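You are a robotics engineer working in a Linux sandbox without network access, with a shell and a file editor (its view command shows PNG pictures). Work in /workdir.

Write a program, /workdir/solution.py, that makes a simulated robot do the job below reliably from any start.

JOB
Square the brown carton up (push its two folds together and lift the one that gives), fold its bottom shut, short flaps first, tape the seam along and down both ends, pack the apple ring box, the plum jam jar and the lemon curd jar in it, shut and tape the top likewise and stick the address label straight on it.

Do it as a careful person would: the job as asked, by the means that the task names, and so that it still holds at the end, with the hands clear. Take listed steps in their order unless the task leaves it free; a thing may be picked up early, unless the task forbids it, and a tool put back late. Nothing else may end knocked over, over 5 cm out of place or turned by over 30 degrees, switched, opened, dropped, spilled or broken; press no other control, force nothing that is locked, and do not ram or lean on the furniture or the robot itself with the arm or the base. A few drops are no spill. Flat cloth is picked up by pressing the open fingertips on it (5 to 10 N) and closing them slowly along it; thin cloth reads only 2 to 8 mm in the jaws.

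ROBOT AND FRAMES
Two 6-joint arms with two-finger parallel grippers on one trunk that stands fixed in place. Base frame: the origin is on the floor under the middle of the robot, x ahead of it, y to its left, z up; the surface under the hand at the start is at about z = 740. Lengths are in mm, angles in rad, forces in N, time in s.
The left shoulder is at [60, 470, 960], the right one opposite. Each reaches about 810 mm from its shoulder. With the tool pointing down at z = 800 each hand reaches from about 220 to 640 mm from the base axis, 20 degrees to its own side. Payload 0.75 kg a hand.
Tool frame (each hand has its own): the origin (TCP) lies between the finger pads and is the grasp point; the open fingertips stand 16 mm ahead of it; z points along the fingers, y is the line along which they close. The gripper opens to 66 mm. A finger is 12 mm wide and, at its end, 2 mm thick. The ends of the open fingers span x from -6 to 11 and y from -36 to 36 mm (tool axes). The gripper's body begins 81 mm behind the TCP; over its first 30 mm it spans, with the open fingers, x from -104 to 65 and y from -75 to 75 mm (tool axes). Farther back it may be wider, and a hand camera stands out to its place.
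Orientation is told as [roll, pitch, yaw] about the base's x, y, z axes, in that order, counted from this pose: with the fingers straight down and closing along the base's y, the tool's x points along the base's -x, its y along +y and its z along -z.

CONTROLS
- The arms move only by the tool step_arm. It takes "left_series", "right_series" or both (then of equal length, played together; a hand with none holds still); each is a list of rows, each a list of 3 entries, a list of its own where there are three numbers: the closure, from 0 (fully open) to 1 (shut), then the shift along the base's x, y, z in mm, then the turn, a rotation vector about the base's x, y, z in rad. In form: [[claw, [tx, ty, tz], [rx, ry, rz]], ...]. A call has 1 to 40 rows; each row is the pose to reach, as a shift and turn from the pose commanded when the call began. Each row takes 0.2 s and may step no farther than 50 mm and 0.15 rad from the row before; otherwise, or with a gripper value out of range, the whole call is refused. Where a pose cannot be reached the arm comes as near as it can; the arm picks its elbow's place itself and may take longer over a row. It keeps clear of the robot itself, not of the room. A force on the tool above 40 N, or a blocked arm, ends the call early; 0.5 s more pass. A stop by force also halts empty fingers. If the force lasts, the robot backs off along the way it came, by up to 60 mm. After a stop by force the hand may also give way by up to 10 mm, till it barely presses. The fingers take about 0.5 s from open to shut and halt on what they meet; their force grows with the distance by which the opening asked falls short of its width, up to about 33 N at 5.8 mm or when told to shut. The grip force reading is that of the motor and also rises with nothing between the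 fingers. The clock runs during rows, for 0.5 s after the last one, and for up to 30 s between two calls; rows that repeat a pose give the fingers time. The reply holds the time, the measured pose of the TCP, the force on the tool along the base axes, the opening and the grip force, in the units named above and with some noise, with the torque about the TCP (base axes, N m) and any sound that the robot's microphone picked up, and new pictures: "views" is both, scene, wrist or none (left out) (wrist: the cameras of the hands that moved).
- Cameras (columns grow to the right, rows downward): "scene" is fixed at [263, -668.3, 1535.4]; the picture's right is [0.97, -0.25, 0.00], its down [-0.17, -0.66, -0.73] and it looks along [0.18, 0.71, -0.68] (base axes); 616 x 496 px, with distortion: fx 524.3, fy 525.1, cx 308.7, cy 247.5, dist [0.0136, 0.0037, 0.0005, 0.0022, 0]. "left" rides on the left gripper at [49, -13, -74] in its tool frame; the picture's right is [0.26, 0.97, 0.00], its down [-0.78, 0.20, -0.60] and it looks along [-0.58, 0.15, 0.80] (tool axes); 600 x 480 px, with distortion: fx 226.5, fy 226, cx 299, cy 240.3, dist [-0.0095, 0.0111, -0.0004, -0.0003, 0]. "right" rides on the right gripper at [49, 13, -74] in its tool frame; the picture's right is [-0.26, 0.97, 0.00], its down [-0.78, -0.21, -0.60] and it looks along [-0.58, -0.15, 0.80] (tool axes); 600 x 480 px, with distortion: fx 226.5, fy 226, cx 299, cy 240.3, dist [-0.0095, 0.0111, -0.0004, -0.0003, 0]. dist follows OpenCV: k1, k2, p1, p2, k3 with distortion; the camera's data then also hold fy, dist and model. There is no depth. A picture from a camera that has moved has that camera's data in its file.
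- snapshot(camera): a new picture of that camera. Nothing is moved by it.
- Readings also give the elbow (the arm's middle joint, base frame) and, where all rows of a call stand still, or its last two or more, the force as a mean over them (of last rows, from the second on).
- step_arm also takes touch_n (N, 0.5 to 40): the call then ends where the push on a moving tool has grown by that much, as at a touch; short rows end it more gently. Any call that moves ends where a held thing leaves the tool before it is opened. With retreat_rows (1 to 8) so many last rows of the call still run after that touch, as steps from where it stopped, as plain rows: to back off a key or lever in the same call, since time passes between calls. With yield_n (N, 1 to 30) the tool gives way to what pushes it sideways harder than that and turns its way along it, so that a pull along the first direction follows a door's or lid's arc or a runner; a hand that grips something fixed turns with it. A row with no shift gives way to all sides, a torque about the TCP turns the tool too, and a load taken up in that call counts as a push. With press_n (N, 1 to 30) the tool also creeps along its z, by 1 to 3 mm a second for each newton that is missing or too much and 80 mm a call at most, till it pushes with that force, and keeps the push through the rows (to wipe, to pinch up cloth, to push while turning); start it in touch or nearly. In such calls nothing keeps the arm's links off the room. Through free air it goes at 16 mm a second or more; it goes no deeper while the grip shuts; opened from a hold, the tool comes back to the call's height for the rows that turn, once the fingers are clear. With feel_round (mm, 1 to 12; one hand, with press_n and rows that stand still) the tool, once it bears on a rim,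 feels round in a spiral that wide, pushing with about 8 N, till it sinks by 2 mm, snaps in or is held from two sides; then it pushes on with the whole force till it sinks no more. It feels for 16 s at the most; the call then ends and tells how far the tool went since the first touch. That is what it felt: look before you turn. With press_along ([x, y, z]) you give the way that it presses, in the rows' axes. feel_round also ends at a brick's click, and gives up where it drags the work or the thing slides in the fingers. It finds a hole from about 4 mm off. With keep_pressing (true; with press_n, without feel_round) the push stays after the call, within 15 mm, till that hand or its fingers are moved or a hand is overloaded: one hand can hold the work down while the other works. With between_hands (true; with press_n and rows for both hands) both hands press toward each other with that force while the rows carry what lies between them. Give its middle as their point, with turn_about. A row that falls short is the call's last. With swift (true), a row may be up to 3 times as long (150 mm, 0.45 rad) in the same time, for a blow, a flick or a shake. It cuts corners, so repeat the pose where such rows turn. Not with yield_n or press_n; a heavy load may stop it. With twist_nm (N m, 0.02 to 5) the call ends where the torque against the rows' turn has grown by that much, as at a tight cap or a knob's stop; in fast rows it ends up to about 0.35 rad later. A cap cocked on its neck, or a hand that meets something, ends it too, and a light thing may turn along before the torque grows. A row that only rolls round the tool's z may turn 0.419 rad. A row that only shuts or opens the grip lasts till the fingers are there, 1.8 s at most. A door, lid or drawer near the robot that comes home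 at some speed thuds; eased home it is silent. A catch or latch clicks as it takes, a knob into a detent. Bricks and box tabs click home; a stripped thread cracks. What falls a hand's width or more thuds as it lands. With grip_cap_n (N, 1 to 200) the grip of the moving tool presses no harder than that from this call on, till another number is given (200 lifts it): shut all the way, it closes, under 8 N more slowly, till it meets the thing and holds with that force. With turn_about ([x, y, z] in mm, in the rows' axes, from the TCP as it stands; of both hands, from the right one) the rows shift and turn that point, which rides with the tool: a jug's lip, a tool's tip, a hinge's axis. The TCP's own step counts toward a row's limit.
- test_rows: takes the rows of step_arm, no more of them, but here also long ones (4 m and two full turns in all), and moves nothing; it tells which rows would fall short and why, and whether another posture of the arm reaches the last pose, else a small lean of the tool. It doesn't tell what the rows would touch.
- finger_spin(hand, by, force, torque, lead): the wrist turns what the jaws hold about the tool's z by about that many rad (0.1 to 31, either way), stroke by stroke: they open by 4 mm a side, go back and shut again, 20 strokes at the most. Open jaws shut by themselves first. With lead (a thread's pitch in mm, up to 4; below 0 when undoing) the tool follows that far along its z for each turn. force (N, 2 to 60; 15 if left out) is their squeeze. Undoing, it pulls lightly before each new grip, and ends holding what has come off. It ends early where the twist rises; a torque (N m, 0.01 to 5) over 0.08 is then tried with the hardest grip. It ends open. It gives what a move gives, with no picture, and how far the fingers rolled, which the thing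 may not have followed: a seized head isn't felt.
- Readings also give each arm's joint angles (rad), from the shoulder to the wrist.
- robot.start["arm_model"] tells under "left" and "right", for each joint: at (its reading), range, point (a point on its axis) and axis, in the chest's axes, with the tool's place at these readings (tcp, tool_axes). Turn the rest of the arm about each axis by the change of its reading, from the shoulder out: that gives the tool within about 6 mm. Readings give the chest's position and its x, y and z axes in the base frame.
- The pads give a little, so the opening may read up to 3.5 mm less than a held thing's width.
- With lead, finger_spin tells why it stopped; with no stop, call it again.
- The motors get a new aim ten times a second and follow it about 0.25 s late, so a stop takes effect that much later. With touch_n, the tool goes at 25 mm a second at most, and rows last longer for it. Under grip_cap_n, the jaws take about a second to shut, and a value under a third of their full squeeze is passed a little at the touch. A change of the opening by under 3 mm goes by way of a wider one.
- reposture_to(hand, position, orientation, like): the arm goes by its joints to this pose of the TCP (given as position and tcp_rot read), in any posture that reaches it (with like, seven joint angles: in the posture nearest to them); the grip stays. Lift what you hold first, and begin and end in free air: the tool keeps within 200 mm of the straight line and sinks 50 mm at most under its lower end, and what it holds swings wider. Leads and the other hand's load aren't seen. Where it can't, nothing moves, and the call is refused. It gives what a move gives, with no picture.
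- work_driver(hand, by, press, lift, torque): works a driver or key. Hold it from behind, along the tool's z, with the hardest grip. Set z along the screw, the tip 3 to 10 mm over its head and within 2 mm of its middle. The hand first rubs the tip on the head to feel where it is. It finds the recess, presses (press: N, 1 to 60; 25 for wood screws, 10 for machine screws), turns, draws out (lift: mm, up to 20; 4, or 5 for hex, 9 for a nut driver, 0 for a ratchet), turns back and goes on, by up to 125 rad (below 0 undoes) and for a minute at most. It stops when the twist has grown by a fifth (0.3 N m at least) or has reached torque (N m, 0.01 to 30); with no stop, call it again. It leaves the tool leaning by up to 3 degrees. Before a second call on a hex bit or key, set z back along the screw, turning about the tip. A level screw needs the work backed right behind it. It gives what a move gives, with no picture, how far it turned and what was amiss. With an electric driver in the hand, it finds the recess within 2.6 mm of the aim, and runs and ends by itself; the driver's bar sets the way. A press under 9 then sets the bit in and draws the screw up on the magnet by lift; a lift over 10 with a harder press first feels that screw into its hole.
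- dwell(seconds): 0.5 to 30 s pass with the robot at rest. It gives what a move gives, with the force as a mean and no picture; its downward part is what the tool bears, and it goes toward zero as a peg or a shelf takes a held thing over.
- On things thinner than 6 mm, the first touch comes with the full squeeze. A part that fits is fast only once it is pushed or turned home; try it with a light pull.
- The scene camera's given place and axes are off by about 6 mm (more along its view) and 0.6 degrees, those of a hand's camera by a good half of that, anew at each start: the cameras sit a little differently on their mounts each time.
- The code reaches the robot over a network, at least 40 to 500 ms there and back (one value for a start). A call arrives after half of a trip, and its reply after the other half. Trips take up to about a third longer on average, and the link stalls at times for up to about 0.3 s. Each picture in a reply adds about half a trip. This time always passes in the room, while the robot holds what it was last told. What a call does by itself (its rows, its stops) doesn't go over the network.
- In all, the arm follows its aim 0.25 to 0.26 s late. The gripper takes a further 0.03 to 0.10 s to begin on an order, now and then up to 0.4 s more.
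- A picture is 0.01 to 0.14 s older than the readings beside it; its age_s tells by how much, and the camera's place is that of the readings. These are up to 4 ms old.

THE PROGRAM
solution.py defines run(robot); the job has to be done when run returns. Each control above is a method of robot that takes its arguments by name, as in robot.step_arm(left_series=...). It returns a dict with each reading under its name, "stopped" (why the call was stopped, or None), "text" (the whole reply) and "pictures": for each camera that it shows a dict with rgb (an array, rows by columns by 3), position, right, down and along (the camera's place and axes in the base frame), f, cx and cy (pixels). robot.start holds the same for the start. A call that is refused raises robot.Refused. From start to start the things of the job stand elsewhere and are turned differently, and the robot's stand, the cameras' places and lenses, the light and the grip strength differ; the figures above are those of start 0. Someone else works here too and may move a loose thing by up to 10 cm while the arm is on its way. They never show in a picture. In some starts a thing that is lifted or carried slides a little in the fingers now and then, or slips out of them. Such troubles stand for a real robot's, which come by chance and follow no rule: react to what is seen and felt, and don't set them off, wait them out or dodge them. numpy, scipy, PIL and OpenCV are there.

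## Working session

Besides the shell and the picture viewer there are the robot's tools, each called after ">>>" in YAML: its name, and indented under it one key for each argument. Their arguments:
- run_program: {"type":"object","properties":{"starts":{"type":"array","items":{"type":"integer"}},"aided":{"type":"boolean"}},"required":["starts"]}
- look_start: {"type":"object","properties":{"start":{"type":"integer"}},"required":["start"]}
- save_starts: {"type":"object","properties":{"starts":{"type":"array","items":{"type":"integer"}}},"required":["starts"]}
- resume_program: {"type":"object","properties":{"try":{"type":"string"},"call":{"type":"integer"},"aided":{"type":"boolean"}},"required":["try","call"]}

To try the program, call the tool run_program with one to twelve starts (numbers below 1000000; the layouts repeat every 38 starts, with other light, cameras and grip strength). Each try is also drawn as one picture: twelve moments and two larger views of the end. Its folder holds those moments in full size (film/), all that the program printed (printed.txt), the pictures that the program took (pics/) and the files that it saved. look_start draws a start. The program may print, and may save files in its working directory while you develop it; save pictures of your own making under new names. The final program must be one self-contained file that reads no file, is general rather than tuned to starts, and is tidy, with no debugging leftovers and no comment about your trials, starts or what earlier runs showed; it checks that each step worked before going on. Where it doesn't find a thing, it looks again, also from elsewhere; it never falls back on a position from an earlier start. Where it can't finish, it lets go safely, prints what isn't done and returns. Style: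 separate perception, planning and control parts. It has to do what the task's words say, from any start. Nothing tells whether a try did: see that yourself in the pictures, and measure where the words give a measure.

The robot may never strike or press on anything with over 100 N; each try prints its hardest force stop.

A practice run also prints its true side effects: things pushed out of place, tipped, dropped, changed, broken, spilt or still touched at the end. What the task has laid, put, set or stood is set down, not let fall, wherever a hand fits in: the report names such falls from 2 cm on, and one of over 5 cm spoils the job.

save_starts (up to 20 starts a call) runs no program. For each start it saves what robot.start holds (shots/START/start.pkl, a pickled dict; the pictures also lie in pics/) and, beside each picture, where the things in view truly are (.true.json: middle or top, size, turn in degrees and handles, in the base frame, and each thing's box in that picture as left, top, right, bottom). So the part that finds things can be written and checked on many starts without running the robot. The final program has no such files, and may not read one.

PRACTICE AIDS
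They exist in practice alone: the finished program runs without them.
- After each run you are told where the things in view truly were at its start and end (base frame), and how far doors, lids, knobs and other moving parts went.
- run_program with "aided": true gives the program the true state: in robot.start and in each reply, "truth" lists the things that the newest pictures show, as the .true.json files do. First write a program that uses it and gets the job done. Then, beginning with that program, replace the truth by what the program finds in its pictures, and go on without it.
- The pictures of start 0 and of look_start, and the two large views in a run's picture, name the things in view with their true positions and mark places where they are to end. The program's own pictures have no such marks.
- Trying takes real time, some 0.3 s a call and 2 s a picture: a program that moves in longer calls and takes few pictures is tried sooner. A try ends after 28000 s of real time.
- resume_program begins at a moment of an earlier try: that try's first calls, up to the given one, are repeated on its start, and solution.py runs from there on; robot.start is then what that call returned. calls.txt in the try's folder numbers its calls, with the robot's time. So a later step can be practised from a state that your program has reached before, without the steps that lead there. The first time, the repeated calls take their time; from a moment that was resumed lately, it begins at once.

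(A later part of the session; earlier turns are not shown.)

```bash
cd /workdir; ls; wc -l src/*.py dev/*.py; cat dev/build.sh
```

```text
__pycache__
data
dev
pics
runs
shots
solution.py
src
start0
tmp
   210 src/0_geometry.py
   203 src/1_view.py
    72 src/3_route.py
    37 src/4_plan.py
   257 src/5_control.py
    24 dev/base0.py
    90 dev/cal.py
    28 dev/cal2.py
    24 dev/cal3.py
    14 dev/cal4.py
    14 dev/e1.py
    15 dev/e10.py
    15 dev/e11.py
    19 dev/e2.py
    10 dev/e3.py
    16 dev/e4.py
    30 dev/e5.py
    22 dev/e6.py
    14 dev/e7.py
    31 dev/e8.py
    19 dev/e9.py
    26 dev/fake.py
    12 dev/gun.py
    13 dev/gv.py
    33 dev/hook.py
     6 dev/je.py
   249 dev/job.py
    50 dev/kin.py
   182 dev/lib.py
    39 dev/plan.py
    30 dev/sq_ok.py
    13 dev/sv.py
    23 dev/vis.py
    16 dev/x1.py
    17 dev/x2.py
  1873 total
#!/bin/bash
# build.sh            -> final solution.py
# build.sh dev [exp]  -> with harness (and an experiment that overrides run)
cd /workdir; cat src/[0-9]*.py > tmp/sol.py
if [ "$1" = dev ]; then cat tmp/sol.py dev/hook.py ${2:+dev/$2.py} > solution.py; cat tmp/sol.py dev/hook.py > tmp/sold.py; else cp tmp/sol.py solution.py; fi
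python3 -m py_compile solution.py
```

```bash
cd /workdir; cat src/0_geometry.py src/1_view.py
```

```text
"""Erect a carton, tape its bottom, pack it, tape its top and label it.

Parts: geometry, perception (what is where), planning (poses and routes),
control (talking to the robot) and the job's steps.  Lengths are in mm,
forces in N and angles in degrees, except joint angles, which are in rad.
"""
import itertools
from collections import namedtuple

import cv2
import numpy as np
from scipy.ndimage import map_coordinates
from scipy.optimize import least_squares
from scipy.spatial.transform import Rotation


class Trouble(Exception):
    """A step did not work."""


class Unreachable(Trouble):
    """The arm cannot get there."""


class Stopped(Trouble):
    """The robot ended a move early."""


# =============================================================================
# Geometry
# =============================================================================

LEFT, RIGHT = HANDS = ("left", "right")
X, Y, Z = np.eye(3)
ZERO = np.zeros(3)
FLAT = X + Y
DOWN = np.diag([-1.0, 1.0, -1.0])
FINGERTIP = np.array([2.75, 0.0, 16.0])    # middle of the fingers' ends, tool frame
TABLE, MAT = 740.0, 742.0

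Pose = namedtuple("Pose", "p R")
Box = namedtuple("Box", "centre half R")


def vec(*numbers):
    return np.array(numbers, float)


def unit(v):
    return np.asarray(v, float) / np.linalg.norm(v)


def norm(v):
    return float(np.linalg.norm(v))


def sin(degrees):
    return np.sin(np.radians(degrees))


def cos(degrees):
    return np.cos(np.radians(degrees))


def spin(vector):
    """Matrix of a rotation vector."""
    return cv2.Rodrigues(np.asarray(vector, float).reshape(3, 1).copy())[0]


def spin_of(R):
    """Rotation vector of a matrix."""
    return Rotation.from_matrix(R).as_rotvec()


def turn(axis, degrees):
    return spin(axis * np.radians(degrees))


def heading(degrees):
    return vec(cos(degrees), sin(degrees), 0)


def azimuth(v):
    return float(np.degrees(np.arctan2(v[1], v[0])))


def wrapped(degrees, period=360):
    return (degrees + period / 2) % period - period / 2


def level(p, z):
    """The point at height z above or below p."""
    return vec(p[0], p[1], z)


def lean(toward, tilt):
    """Tool axes with the fingers down, tilted toward a heading and closing across it."""
    z, y = toward * sin(tilt) - Z * cos(tilt), np.cross(Z, toward)
    return np.column_stack([np.cross(y, z), y, z])


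def tip(p, R):
    """Pose that puts the end of the tool's axis at p."""
    return Pose(p - R[:, 2] * FINGERTIP[2], R)


def moved(pose, shift):
    return Pose(pose.p + shift, pose.R)


def between(a, b, share):
    return Pose(a.p + (b.p - a.p) * share, spin(spin_of(b.R @ a.R.T) * share) @ a.R)


def box(centre, size, yaw=0):
    return Box(np.asarray(centre, float), vec(*size) / 2, turn(Z, yaw))


def slab(x0, x1, y0, y1, top):
    return box(vec(x0 + x1, y0 + y1, top) / 2, (x1 - x0, y1 - y0, top))


def about(axis, angle):
    """Rotation about y (axis 1) or z (axis 2), for one angle or an array of them."""
    i, j = (0, 1) if axis == 2 else (2, 0)
    R = np.zeros(np.shape(angle) + (3, 3))
    R[..., axis, axis] = 1
    R[..., i, i] = R[..., j, j] = np.cos(angle)
    R[..., j, i] = np.sin(angle)
    R[..., i, j] = -R[..., j, i]
    return R


class Chain:
    """Kinematics of one arm: joint readings to the tool's pose and back."""

    LOW = vec(-3.054, -1.815, 0.035, -3.054, -1.833, -3.054)
    HIGH = vec(3.054, 1.222, 3.107, 3.054, 2.199, 3.054)
    UPPER_ARM, FOREARM, HAND = vec(60, 0, 300), 300.0, 200.0

    def __init__(self, hand, offsets=np.zeros(6), shift=ZERO):
        self.sign = -1 if hand == LEFT else 1
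        self.offsets = offsets
        self.shoulder = vec(60, -470 * self.sign, 960) + shift

    def links(self, q):
        """Elbow, wrist, tool centre and tool axes, for one posture or an array of them."""
        q = np.moveaxis(q + self.offsets, -1, 0)
        upper = about(2, self.sign * q[0]) @ about(1, q[1])
        fore = upper @ about(1, q[2])
        R = fore @ about(2, self.sign * q[3]) @ about(1, q[4]) @ about(2, self.sign * q[5])
        elbow = self.shoulder + upper @ self.UPPER_ARM
        wrist = elbow + fore[..., 2] * self.FOREARM
        return elbow, wrist, wrist + R[..., 2] * self.HAND, R

    def pose(self, q):
        return Pose(*self.links(q)[2:])

    def solve(self, pose, flipped):
        """Joint readings for a pose with the wrist bent one way or the other, or None."""
        w = pose.p - pose.R[:, 2] * self.HAND - self.shoulder
        upper, crook = norm(self.UPPER_ARM), np.arctan2(self.UPPER_ARM[0], self.UPPER_ARM[2])
        cosine = (w @ w - upper ** 2 - self.FOREARM ** 2) / (2 * upper * self.FOREARM)
        if abs(cosine) > 1:
            return None
        bend, waist = np.arccos(cosine), np.arctan2(w[1], w[0])
        shoulder = (np.arctan2(np.hypot(w[0], w[1]), w[2]) - crook
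                    - np.arctan2(self.FOREARM * np.sin(bend), upper + self.FOREARM * cosine))
        M = (about(2, waist) @ about(1, shoulder + bend + crook)).T @ pose.R
        roll, twist = np.arctan2(M[1, 2], M[0, 2]), np.arctan2(M[2, 1], -M[2, 0])
        pitch = np.arccos(np.clip(M[2, 2], -1, 1))
        if flipped:
            roll, pitch, twist = roll + np.pi, -pitch, twist + np.pi
        q = vec(self.sign * waist, shoulder, bend + crook, self.sign * roll, pitch, self.sign * twist)
        return wrapped(q - self.offsets, 2 * np.pi)

    def nearest(self, pose, near):
        found = [q for q in (self.solve(pose, False), self.solve(pose, True)) if q is not None]
        return min(found, key=lambda q: np.abs(q - near).sum(), default=None)

    def room(self, q):
        """How far a posture is from the nearest joint limit."""
        return -1.0 if q is None else float(min((q - self.LOW).min(), (self.HIGH - q).min()))

    def balls(self, q, hand_balls):
        """Middles and radii of balls that cover the arm and its hand."""
        elbow, wrist, p, R = self.links(np.atleast_2d(q))
        k = np.linspace(0, 1, 7)[:, None]
        middles = np.concatenate([self.shoulder + k[3:6] * (elbow - self.shoulder)[:, None],
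                                  elbow[:, None] + k * (wrist - elbow)[:, None],
                                  p[:, None] + hand_balls[:, :3] @ R.transpose(0, 2, 1)], axis=1)
        return middles, np.r_[np.full(10, 38.0), hand_balls[:, 3]]


def gripper_balls(hand, gap):
    """Balls (x, y, z, radius; tool frame) that cover a gripper and its cameras."""
    half = gap / 2
    balls = [(0, 0, -180, 30), (0, 0, -140, 30), (0, 0, -100, 30), (-80, 0, -120, 33),
             (-45, 0, -118, 20), (52, -13 if hand == LEFT else 13, -79, 19)]
    for s in (1, -1):
        balls += [(0, 58 * s, -93, 25), (0, 30 * s, -93, 25), (0, (half + 10) * s, -55, 26),
                  (1, (half + 7) * s, -27, 18), (2, (half + 4) * s, -6, 11),
                  (2.7, (half + 1) * s, 10, 6.5)]
    return np.array(balls, float)


def distances(points, solid):
    """Signed distances of points from a box."""
    out = np.abs((points - solid.centre) @ solid.R) - solid.half
    return np.linalg.norm(np.maximum(out, 0), axis=-1) + np.minimum(out.max(axis=-1), 0)


# =============================================================================
# Perception: pictures and calibration
# =============================================================================

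def sample(image, uv):
    return map_coordinates(image, [uv[..., 1], uv[..., 0]], order=1, mode="nearest")


class View:
    """A picture, the camera that took it and the balls that cover the arms."""

    def __init__(self, name, picture, blockers, arm=None):
        self.name, self.rgb, self.blockers = name, np.asarray(picture["rgb"]), blockers
        self.K = np.array([[picture["f"], 0, picture["cx"]],
                           [0, picture.get("fy", picture["f"]), picture["cy"]], [0, 0, 1]])
        self.distortion = np.array(picture.get("dist", np.zeros(5)), float)
        u, _, vt = np.linalg.svd(np.column_stack([picture[k] for k in ("right", "down", "along")]))
        self.p, self.R = self.given = Pose(np.array(picture["position"], float), u @ vt)
        if arm:
            p, R = arm.read_pose
            self.q, self.given = arm.q, Pose((self.p - p) @ R, R.T @ self.R)

    def corrected(self, errors):
        """Place the camera, given the errors of its mount and, before them, of its arm."""
        p, R = self.given.p + errors[-6:-3], spin(errors[-3:]) @ self.given.R
        if self.name in HANDS:
            self.tool = Chain(self.name, errors[:6], errors[6:9]).pose(self.q)
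            p, R = self.tool.p + self.tool.R @ p, self.tool.R @ R
        self.p, self.R = p, R
        return self

    def project(self, points):
        local = (points - self.p) @ self.R
        depth = np.maximum(local[..., 2], 1e-3)
        x, y = local[..., 0] / depth, local[..., 1] / depth
        r2 = np.minimum(x * x + y * y, 4)
        k1, k2, p1, p2, k3 = self.distortion
        gain = 1 + r2 * (k1 + r2 * (k2 + r2 * k3))
        u = x * gain + 2 * p1 * x * y + p2 * (r2 + 2 * x * x)
        v = y * gain + 2 * p2 * x * y + p1 * (r2 + 2 * y * y)
        return np.stack([self.K[0, 0] * u + self.K[0, 2], self.K[1, 1] * v + self.K[1, 2]], axis=-1)

    def rays(self, uv):
        """Directions of pixels in the camera's own axes."""
        xy = cv2.undistortPoints(np.array(uv, float).reshape(-1, 1, 2), self.K, self.distortion)[:, 0]
        return np.column_stack([xy, np.ones(len(xy))])

    def on_plane(self, rays, z):
        d = rays @ self.R.T
        return self.p + d * ((z - self.p[2]) / np.minimum(d[:, 2], -1e-3))[:, None]

    def inside(self, uv, border=2):
        return ((uv > border) & (uv < np.array(self.rgb.shape[1::-1]) - 1 - border)).all(axis=-1)

    def greenness(self):
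        rgb = self.rgb.astype(np.float32)
        return (rgb[..., 1] - rgb[..., 0]) / (rgb.sum(axis=2) + 10)

    def profiles(self, points, tangents, offsets):
        """Pixels of points on edges, the edges' normals and the colours along these."""
        uv = self.project(points)
        along = self.project(points + tangents) - uv
        along /= np.linalg.norm(along, axis=1, keepdims=True) + 1e-9
        across = along[:, ::-1] * (1, -1)
        across *= np.sign(((self.project(points + np.cross(tangents, Z)) - uv) * across)
                          .sum(axis=1, keepdims=True) + 1e-12)
        grid = uv[:, None] + offsets[:, None] * across[:, None]
        image = self.rgb.astype(np.float32)
        colours = sum(cv2.remap(image, np.float32(grid + k * along[:, None]), None, cv2.INTER_LINEAR)
                      for k in (-1.5, 0, 1.5)) / 3
        seen = self.inside(grid).all(axis=1) & ((points - self.p) @ self.R[:, 2] > 25)
        return uv, across, colours, seen


def dotted(a, b, spacing=8):
    """Points along a line, each with the line's direction."""
    a, b = np.asarray(a, float), np.asarray(b, float)
    count = max(2, int(norm(b - a) / spacing))
    points = a + (np.arange(count)[:, None] + 0.5) / count * (b - a)
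    return np.hstack([points, np.tile(unit(b - a), (count, 1))])


def peaks(scores, offsets):
    """Place and height of each row's highest score; no height where that is at an end."""
    best = scores.argmax(axis=1)
    i, row = np.clip(best, 1, scores.shape[1] - 2), np.arange(len(scores))
    before, at, after = scores[row, i - 1], scores[row, i], scores[row, i + 1]
    shift = np.clip(0.5 * (before - after) / np.minimum(before - 2 * at + after, -1e-6), -0.6, 0.6)
    return offsets[i] + shift * (offsets[1] - offsets[0]), np.where(best == i, at, 0)


MAT_HALF = vec(170, 210)
MAT_CORNERS = [vec(170 * a, 210 * b, MAT - 1) for a, b in ((-1, -1), (1, -1), (1, 1), (-1, 1))]
MAT_BORDER = np.vstack([dotted(MAT_CORNERS[i - 1], MAT_CORNERS[i]) for i in range(4)])
MAT_LINES = np.vstack([MAT_BORDER]
                      + [dotted((-153, y, MAT), (153, y, MAT)) for y in range(-175, 176, 50)]
                      + [dotted((x, -193, MAT), (x, 193, MAT)) for x in range(-150, 151, 50)])
ARM_DOUBT = np.r_[np.radians([1, 0.6, 0.6, 2.5, 2.5, 2.5]), [3] * 3, [2.5] * 3, np.radians([0.35] * 3)]
SCENE_DOUBT = np.r_[[6] * 3, np.radians([0.6] * 3)]


def green_outline(view):
    """Rays to where green ends on a lighter ground, and the base axis that each edge faces."""
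    green = cv2.GaussianBlur(view.greenness(), (0, 0), 1.5)
    mask = cv2.morphologyEx(np.uint8(green > 0.05), cv2.MORPH_OPEN, np.ones((4, 4)))
    uv = np.argwhere(mask > cv2.erode(mask, np.ones((3, 3))))[::3, ::-1].astype(float)
    uv = np.vstack([uv, [[0.0, 0.0]]])
    out = -np.stack([sample(g, uv) for g in np.gradient(green)[::-1]], axis=1)
    out *= 3 / (np.linalg.norm(out, axis=1, keepdims=True) + 1e-9)
    light = view.rgb.mean(axis=2)
    rays = view.rays(uv)
    points = view.on_plane(rays, MAT)
    along = (view.on_plane(view.rays(uv + out[:, ::-1] * (1, -1)), MAT) - points)[:, :2]
    facing = along[:, ::-1] * (1, -1) / (np.linalg.norm(along, axis=1, keepdims=True) + 1e-9)
    facing *= np.sign(((view.on_plane(view.rays(uv + out), MAT) - points)[:, :2] * facing)
                      .sum(axis=1, keepdims=True))
    good = (view.inside(uv, 5) & (sample(green, uv - out) > 0.09) & (sample(green, uv + out) < -0.02)
            & (sample(light, uv + out) > sample(light, uv - out)) & (np.abs(facing).max(axis=1) > 0.95))
    return rays[good], np.round(facing[good])


def rough_mat(views):
    """Middle of the green mat, which lies square to the table."""
    green, votes, faces = [], [], []
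    for view in views:
        uv = np.argwhere(view.greenness()[::4, ::4] > 0.1)[:, ::-1] * 4
        rays, facing = green_outline(view)
        if len(uv) and len(rays):
            green.append(view.on_plane(view.rays(uv), MAT)[:, :2])
            votes.append(view.on_plane(rays, MAT)[:, :2] - facing * MAT_HALF)
            faces.append(facing)
    if sum(map(len, votes)) < 40:
        return None
    green, votes, faces = np.vstack(green), np.vstack(votes), np.vstack(faces)
    trials, middle = np.arange(-600, 800, 4.0)[:, None], np.zeros(3)
    for axis in (0, 1):
        covered = (np.abs(green[:, axis] - trials) < MAT_HALF[axis] + 10).mean(axis=1)
        agreed = np.exp(-((votes[faces[:, axis] != 0, axis] - trials) / 12) ** 2).sum(axis=1)
        middle[axis] = trials[np.argmax(covered + 0.3 * agreed / (agreed.max() + 1)), 0]
    return middle


def mat_marks(view, middle, reach):
    """Where the mat's border and grid show: model points, their pixels and their normals."""
    offsets = np.arange(-reach - 3, reach + 3.1, 0.5)
    uv, across, colours, seen = view.profiles(MAT_LINES[:, :3] + middle, MAT_LINES[:, 3:], offsets)
    green = (colours[..., 1] - colours[..., 0]) / (colours.sum(axis=2) + 10)
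    light = np.log(colours.mean(axis=2) + 5)
    red = colours[..., 0] / (colours[..., 0].mean(axis=1, keepdims=True) + 5)
    border = (red[:, 8:-4] - red[:, 4:-8]) / 0.25 * ((green[:, :-12] > 0.07) & (green[:, 12:] < 0))
    line = ((light[:, 6:-6] - np.maximum(light[:, 2:-10], light[:, 10:-2])) / 0.05
            * ((green[:, :-12] > 0.07) & (green[:, 12:] > 0.07)))
    is_border = np.arange(len(uv))[:, None] < len(MAT_BORDER)
    shift, height = peaks(np.where(is_border, border, line), offsets[6:-6])
    good = seen & (height > 1)
    return MAT_LINES[good, :3], (uv + shift[:, None] * across)[good], across[good]


def calibrate(views, middle):
    """Fit the errors of arms and cameras, and the mat's place, to pictures of the mat.

    Returns the errors by camera, the mat's middle and each picture's count of fitting marks.
    """
    parts = {"scene": slice(2, 8), LEFT: slice(8, 23), RIGHT: slice(23, 38)}
    doubt = np.r_[40, 40, SCENE_DOUBT, ARM_DOUBT, ARM_DOUBT]

    def place(x):
        for view in views:
            view.corrected((x * doubt)[parts[view.name]])
        return middle + np.r_[x[:2] * doubt[:2], 0]

    def improve(x, misses, noise):
        def cost(x):
            centre = place(x)
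            miss = np.concatenate([misses(i, view, centre) for i, view in enumerate(views)]) / noise
            return np.r_[0.3 * miss / np.sqrt(np.sqrt(1 + miss ** 2) * (1 + np.abs(miss) / 4)), x]
        return least_squares(cost, x, diff_step=None, max_nfev=8).x

    def off_outline(i, view, centre):
        rays, facing = outlines[i]
        return ((view.on_plane(rays, MAT) - centre)[:, :2] * facing - np.abs(facing) * MAT_HALF).sum(axis=1)

    def off_marks(i, view, centre):
        points, uv, across = marks[i]
        return ((view.project(points + centre) - uv) * across).sum(axis=1)

    x = np.zeros(len(doubt))
    centre = place(x)
    found = [green_outline(view) for view in views]
    for gate in (90, 25, 8):
        outlines = found
        near = [np.abs(off_outline(i, view, centre)) < gate for i, view in enumerate(views)]
        outlines = [(rays[k], facing[k]) for (rays, facing), k in zip(found, near)]
        x = improve(x, off_outline, gate / 6)
        centre = place(x)
    for reach in (4, 2):
        marks = [mat_marks(view, centre, reach) for view in views]
        x = improve(x, off_marks, reach / 8)
        centre = place(x)
    counts = [int((np.abs(off_marks(i, view, centre)) < 0.5).sum()) for i, view in enumerate(views)]
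    return {name: (x * doubt)[part] for name, part in parts.items()}, centre, counts
```

```bash
cd /workdir; cat src/3_route.py src/4_plan.py src/5_control.py
```

```text
# =============================================================================
# Planning: routes
# =============================================================================

REACH = vec(500, 450, 350, 200, 200, 110)    # mm of hand travel for a rad of each joint
STRAIGHT_WRIST = 0.22                        # nearer to a straight wrist, poses are shunned
PLATFORM = slab(-300, 195, -600, 600, 835)


class Space:
    """Clearance of one arm's postures from boxes and from the other arm."""

    def __init__(self, chain, hand_balls, boxes, other=None):
        self.chain, self.hand_balls, self.boxes, self.other = chain, hand_balls, boxes, other

    def clearance(self, postures):
        middles, radii = self.chain.balls(postures, self.hand_balls)
        clear = np.full(len(middles), 999.0)
        for solid in self.boxes:
            clear = np.minimum(clear, (distances(middles, solid) - radii).min(axis=1))
        if self.other is not None:
            apart = np.linalg.norm(middles[:, :, None] - self.other[0], axis=3)
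            clear = np.minimum(clear, (apart - radii[:, None] - self.other[1] - 10).min(axis=(1, 2)))
        return clear

    def route(self, start, end, margin):
        """Postures to pass; the margin tapers off toward ends that have less."""
        at_ends = np.minimum(self.clearance(np.array([start, end])) - 1, margin)

        def free(a, b):
            line = np.linspace(a, b, 2 + int(length([a, b]) / 12))
            needed = [c + 0.12 * np.linalg.norm((line - q) * REACH, axis=1)
                      for c, q in zip(at_ends, (start, end))]
            return (self.clearance(line) >= np.minimum(margin, np.minimum(*needed))).all()

        if free(start, end):
            return [end]
        random = np.random.default_rng(0)
        for spread in (50, 100, 160, 240, 300):
            shares = random.choice([0, 0, 0.25, 0.5, 0.75, 1, 1], (160, 1))
            vias = start + (end - start) * shares + random.normal(size=(160, 6)) * spread / REACH
            vias = [q for q, c in zip(vias, self.clearance(vias))
                    if c > margin and self.chain.room(q) > 0.15 and abs(q[4]) > STRAIGHT_WRIST
                    and (q[4] * start[4] > 0 or q[4] * end[4] > 0)]
            ways = [[start, a, b, end] for a, b in itertools.product(
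                [q for q in vias if free(start, q)], [q for q in vias if free(q, end)])]
            for way in sorted(ways, key=length)[:120]:
                if np.count_nonzero(np.diff(np.sign([q[4] for q in way]))) < 2 and free(*way[1:3]):
                    return way[2:] if way[1] is way[2] else way[1:]
        raise Unreachable("no free route")


def length(postures):
    return sum(norm((a - b) * REACH) for a, b in zip(postures, postures[1:]))


def trace(chain, poses, flipped, step=25):
    """Postures along straight lines through poses, or None if the arm cannot follow them."""
    line = poses[:1]
    for a, b in zip(poses, poses[1:]):
        count = 1 + int(max(norm(b.p - a.p), 150 * norm(spin_of(b.R @ a.R.T))) / step)
        line += [between(a, b, (i + 1) / count) for i in range(count)]
    postures = []
    for pose in line:
        q = chain.solve(pose, flipped)
        if (chain.room(q) < 0.05 or abs(q[4]) < STRAIGHT_WRIST
                or (postures and np.abs(q - postures[-1]).max() > 1)):
            return None
        postures.append(q)
    return np.array(postures)


# =============================================================================
# Planning: poses
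# =============================================================================

EYE = vec(49, 0, -74)    # a hand's camera, tool frame


def viewpoint(eye, target, roll):
    """Pose that shows the target in the half of the picture that the fingers leave free."""
    z = unit(target - eye)
    y = unit(np.cross(heading(roll), z))
    R = np.column_stack([np.cross(y, z), y, z]) @ turn(Y, 10)
    return Pose(eye - R @ EYE, R)


def viewpoints(space, target, distance, tilts, sides=range(0, 360, 30), flipped=False):
    """Reachable, free postures that look at a target from several sides: (posture, pose)."""
    found = []
    for tilt, side, roll in itertools.product(tilts, sides, range(0, 360, 30)):
        eye = target + distance * (heading(side) * sin(tilt) + Z * cos(tilt))
        pose = viewpoint(eye, target, roll)
        q = space.chain.solve(pose, flipped)
        if space.chain.room(q) > 0.12 and abs(q[4]) > 0.4:
            found.append((q, pose))
    clear = space.clearance(np.array([q for q, _ in found])) if found else []
    return [option for option, c in zip(found, clear) if c > 35]


def varied(options, start, count):
    """Some of the options (posture, pose) that differ the most, in a short order."""
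    chosen = [min(options, key=lambda o: length([o[0], start]))]
    while len(chosen) < count:
        chosen.append(max(options, key=lambda o: min(norm((o[0] - c[0]) * (3, 3, 3, 1.2, 1.5, 0.7))
                                                     for c in chosen)))
    return min(itertools.permutations(chosen), key=lambda way: length([start] + [q for q, _ in way]))


# =============================================================================
# Control
# =============================================================================

FRICTION = np.radians(vec(0.08, 0.66, 0.40, 0.18, 0.20, 0.15))   # by which each joint trails
SOFTNESS = np.radians(vec(0.95, 0.17, 0.12, 0.70, 0.60, 2.00))   # rad for a N m at each joint
OPENING = 66.0

Row = namedtuple("Row", "command closure goal way push")


class Arm:
    """One arm: where it is, where it was sent, and what it carries and presses with."""

    def __init__(self, body, hand, reply):
        self.body, self.hand = body, hand
        self.nominal = self.chain = Chain(hand)
        self.mount = np.zeros(6)
        self.let_go()
        self.read(reply)
        self.closure = float(np.clip(1 - self.gap / OPENING, 0, 1))
        self.start_over()

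    def read(self, reply):
        def reading(name):
            return np.array(reply[f"{self.hand}_{name}"], float)

        self.read_pose = Pose(reading("position"),
                              Rotation.from_euler("xyz", reading("tcp_rot")).as_matrix() @ DOWN)
        coarse = np.delete(reading("joint angles"), 2)
        fine = self.nominal.nearest(self.read_pose, coarse)
        self.q = fine if fine is not None and np.abs(fine - coarse).max() < 0.05 else coarse
        self.force, self.gap = reading("wrist_force"), float(reading("finger_gap"))

    def start_over(self):
        """Take the present posture as the one that was asked for."""
        self.goal, self.way, self.push, self.trim = self.q, np.zeros(6), ZERO, ZERO
        self.aim, self.command = self.pose, self.command_for(self.q, self.way, ZERO)
        self.astray = True

    def calibrate(self, errors):
        self.chain, self.mount = Chain(self.hand, errors[:6], errors[6:9]), errors[9:]
        self.aim = self.chain.pose(self.goal)

    def carry(self, mass, centre, balls=(), point=FINGERTIP[2] * Z):
        """Note a load (kg), its covering balls and the point that presses; tool frame."""
        self.load, self.held, self.point = (mass, centre), np.reshape(balls, (-1, 4)), point

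    def let_go(self):
        self.carry(0.0, ZERO)

    @property
    def pose(self):
        return self.chain.pose(self.q)

    @property
    def flipped(self):
        return bool(self.goal[4] < 0)

    def miss(self):
        """From where the pressing point is to where it should be."""
        pose = self.pose
        return self.aim.p - pose.p + (self.aim.R - pose.R) @ self.point

    def shape(self, closure=None):
        gap = self.gap if closure is None else OPENING * (1 - closure)
        return np.vstack([gripper_balls(self.hand, gap), self.held])

    def balls(self):
        middles, radii = self.chain.balls(self.q, self.shape())
        return middles[0], radii

    def command_for(self, q, way, push):
        """Pose to command so that the soft joints come to rest at q while pressing with push."""
        elbow, wrist, p, R = self.nominal.links(q + np.vstack([np.zeros(6), np.eye(6) * 1e-5]))
        moment = (0.97 * elbow + 0.46 * wrist + 0.115 * (wrist + R[..., 2] * 45)
                  + 0.6 * (wrist + R @ vec(-12, 0, 105)) + self.load[0] * (p + R @ self.load[1])
                  - 0.165 * elbow)
        work = 9.81 * moment[:, 2] + (p + R @ self.point) @ push
        torque = (work[1:] - work[0]) / 1e-5 / 1000
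        return self.nominal.pose(q + FRICTION * way + SOFTNESS * torque)

    def go(self, *poses, push=None, closure=None, **options):
        """Move along straight lines; see Body.go."""
        return self.body.go({self.hand: list(poses)}, {self.hand: push}, {self.hand: closure}, **options)

    def shift(self, *shifts, **options):
        return self.go(*[moved(self.aim, d) for d in shifts], **options)

    def grip(self, closure, hold=4, **options):
        return self.go(self.aim, closure=closure, hold=hold, **options)

    def settle(self, tolerance=0.7, rounds=2):
        """Trim away what the model of the joints has missed."""
        for _ in range(rounds):
            if np.abs(self.miss()).max() > tolerance:
                self.trim = np.clip(self.trim + self.miss(), -20, 20)
                self.go(self.aim)


class Body:
    """Both arms and the link to the robot."""

    def __init__(self, robot):
        self.robot, self.reply = robot, robot.start
        self.arms = {hand: Arm(self, hand, robot.start) for hand in HANDS}
        self.scene_errors = np.zeros(6)

    def take(self, reply):
        self.reply = reply
        for arm in self.arms.values():
            arm.read(reply)

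    def other(self, arm):
        return self.arms[LEFT if arm.hand == RIGHT else RIGHT]

    def view_of(self, name, picture):
        blockers = [np.column_stack(arm.balls()) for arm in self.arms.values()]
        view = View(name, picture, np.vstack(blockers), self.arms.get(name))
        if name in self.arms:
            chain = self.arms[name].chain
            return view.corrected(np.r_[chain.offsets, chain.shoulder - Chain(name).shoulder,
                                        self.arms[name].mount])
        return view.corrected(self.scene_errors)

    def views(self):
        return [self.view_of(name, picture) for name, picture in self.reply["pictures"].items()]

    def snapshot(self, name):
        self.take({**self.reply, **self.robot.snapshot(camera=name)})
        return self.view_of(name, self.reply["pictures"][name])

    def go(self, poses, pushes=None, closures=None, step=30, least=1, hold=1, learn=None, most=25):
        """Move hands along straight lines through their poses, in step with each other.

        The pushes are reached at the end and then stay.  With learn, a mask over
        the base's axes, what is missed at the end is added to the later moves.
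        """
        goals = {hand: [] for hand in poses}
        for targets in itertools.zip_longest(*poses.values()):
            legs = {}
            for hand, target in zip(poses, targets):
                arm = self.arms[hand]
                start = arm.chain.pose(goals[hand][-1] if goals[hand] else arm.goal)
                legs[hand] = start, start if target is None else moved(target, arm.trim)
            far = max(max(norm(b.p - a.p) / step, norm(spin_of(b.R @ a.R.T)) / min(0.1, step / 80))
                      for a, b in legs.values())
            count = max(int(np.ceil(far - 1e-6)), least, 1)
            for (hand, (a, b)), i in itertools.product(legs.items(), range(count)):
                arm, pose = self.arms[hand], between(a, b, (i + 1) / count)
                q = arm.chain.solve(pose, arm.flipped)
                if arm.chain.room(q) < 0 or np.abs(q - (goals[hand] or [arm.goal])[-1]).max() > 1:
                    raise Unreachable(f"the {hand} hand cannot get to {pose.p.round()}")
                goals[hand].append(q)
        self.play(goals, pushes or {}, closures or {}, hold)
        for hand in poses:
            arm = self.arms[hand]
            arm.aim = poses[hand][-1]
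            if learn is not None:
                arm.trim = np.clip(arm.trim + 0.8 * learn * arm.miss(), -most, most)

    def play(self, goals, pushes, closures, hold):
        """Send each hand through its list of postures."""
        rows = {}
        for hand, postures in goals.items():
            arm = self.arms[hand]
            push = arm.push if pushes.get(hand) is None else pushes[hand]
            closure = arm.closure if closures.get(hand) is None else closures[hand]
            rows[hand] = [Row(arm.command, arm.closure, arm.goal, arm.way, arm.push)]
            for i, q in enumerate(postures + postures[-1:] * hold):
                share, last = min(1, (i + 1) / len(postures)), rows[hand][-1]
                way = np.clip(last.way + (q - last.goal) / np.radians(0.12), -1, 1)
                force = arm.push + (push - arm.push) * share
                rows[hand].append(Row(arm.command_for(q, way, force),
                                      arm.closure + (closure - arm.closure) * share, q, way, force))
        steps, i = list(zip(*rows.values())), 1
        while i < len(steps):
            pairs = list(zip(steps[i - 1], steps[i]))
            if any(norm(b.command.p - a.command.p) > 48
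                   or norm(spin_of(b.command.R @ a.command.R.T)) > 0.145 for a, b in pairs):
                steps.insert(i, [b._replace(command=between(a.command, b.command, 0.5)) for a, b in pairs])
            else:
                i += 1
        for i in range(1, len(steps), 40):
            self.send(dict(zip(rows, zip(*steps[i:i + 40]))))

    def send(self, rows):
        series = {}
        for hand, part in rows.items():
            p, R = self.arms[hand].command
            series[hand + "_series"] = [[float(np.clip(row.closure, 0, 1)), (row.command.p - p).tolist(),
                                         spin_of(row.command.R @ R.T).tolist()] for row in part]
        self.take(self.robot.step_arm(**series))
        for hand, part in rows.items():
            arm = self.arms[hand]
            arm.command, arm.closure, arm.goal, arm.way, arm.push = part[-1]
            if self.reply["stopped"] or f"{hand} hand out of reach" in self.reply["text"]:
                arm.start_over()
        if self.reply["stopped"]:
            raise Stopped(self.reply["stopped"])

    def space(self, arm, boxes, closure=None):
        return Space(arm.chain, arm.shape(closure), [PLATFORM] + boxes, self.other(arm).balls())

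    def travel(self, arm, pose, boxes, flipped=None, closure=None, margin=25):
        """Go to a pose by a free route, with the wrist bent as it is unless told otherwise."""
        for bent in (arm.flipped, not arm.flipped) if flipped is None else (flipped,):
            end = arm.chain.solve(pose, bent)
            if arm.chain.room(end) > 0:
                break
        else:
            raise Unreachable(f"the {arm.hand} hand cannot get to {pose.p.round()}")
        route = self.space(arm, boxes, closure).route(arm.goal, end, margin)
        pending, last = [], arm.goal
        for q in route:
            if q[4] * last[4] < 0:
                middle, reach = last[4] / (last[4] - q[4]), 0.25 / abs(last[4] - q[4])
                self.swing(arm, pending + [last + (q - last) * max(0, middle - reach)], closure)
                self.bend_over(arm, last + (q - last) * min(1, middle + reach))
                pending = []
            pending.append(q)
            last = q
        self.swing(arm, pending, closure)
        if np.abs(arm.q - end).max() > 0.2:
            arm.start_over()
            raise Stopped(f"the {arm.hand} arm did not follow its route")
        if arm.astray:
            arm.command, arm.astray = arm.command_for(arm.q, arm.way, ZERO), False
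            self.swing(arm, [end], closure)
        arm.aim, arm.trim = pose, ZERO

    def swing(self, arm, postures, closure=None):
        """Move the joints evenly from one posture to the next."""
        goals = [arm.goal]
        for q in postures:
            line = np.linspace(goals[-1], q, 40)
            _, _, p, _ = arm.chain.links(line)
            far = np.linalg.norm(np.diff(p, axis=0), axis=1).max() * 39
            count = max(far / 36, np.abs(q - goals[-1]).max() / 0.12, norm((q - goals[-1])[3:]) / 0.14)
            goals += list(np.linspace(goals[-1], q, int(count) + 2)[1:])
        self.play({arm.hand: goals[1:]}, {arm.hand: ZERO}, {arm.hand: closure}, 1)

    def bend_over(self, arm, q):
        """Pass the straight wrist, which rows of poses cannot be trusted to do."""
        command = arm.command_for(q, np.zeros(6), ZERO)
        try:
            self.take(self.robot.reposture_to(
                hand=arm.hand, position=command.p.tolist(), like=np.insert(q, 2, 0).tolist(),
                orientation=Rotation.from_matrix(command.R @ DOWN).as_euler("xyz").tolist()))
            arm.command, arm.goal, arm.way, arm.astray = command, q, np.zeros(6), False
        except self.robot.Refused:
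            self.swing(arm, [q])
        if np.abs(arm.q - q).max() > 0.3:
            arm.start_over()
            raise Stopped(f"the {arm.hand} wrist did not bend over")
```

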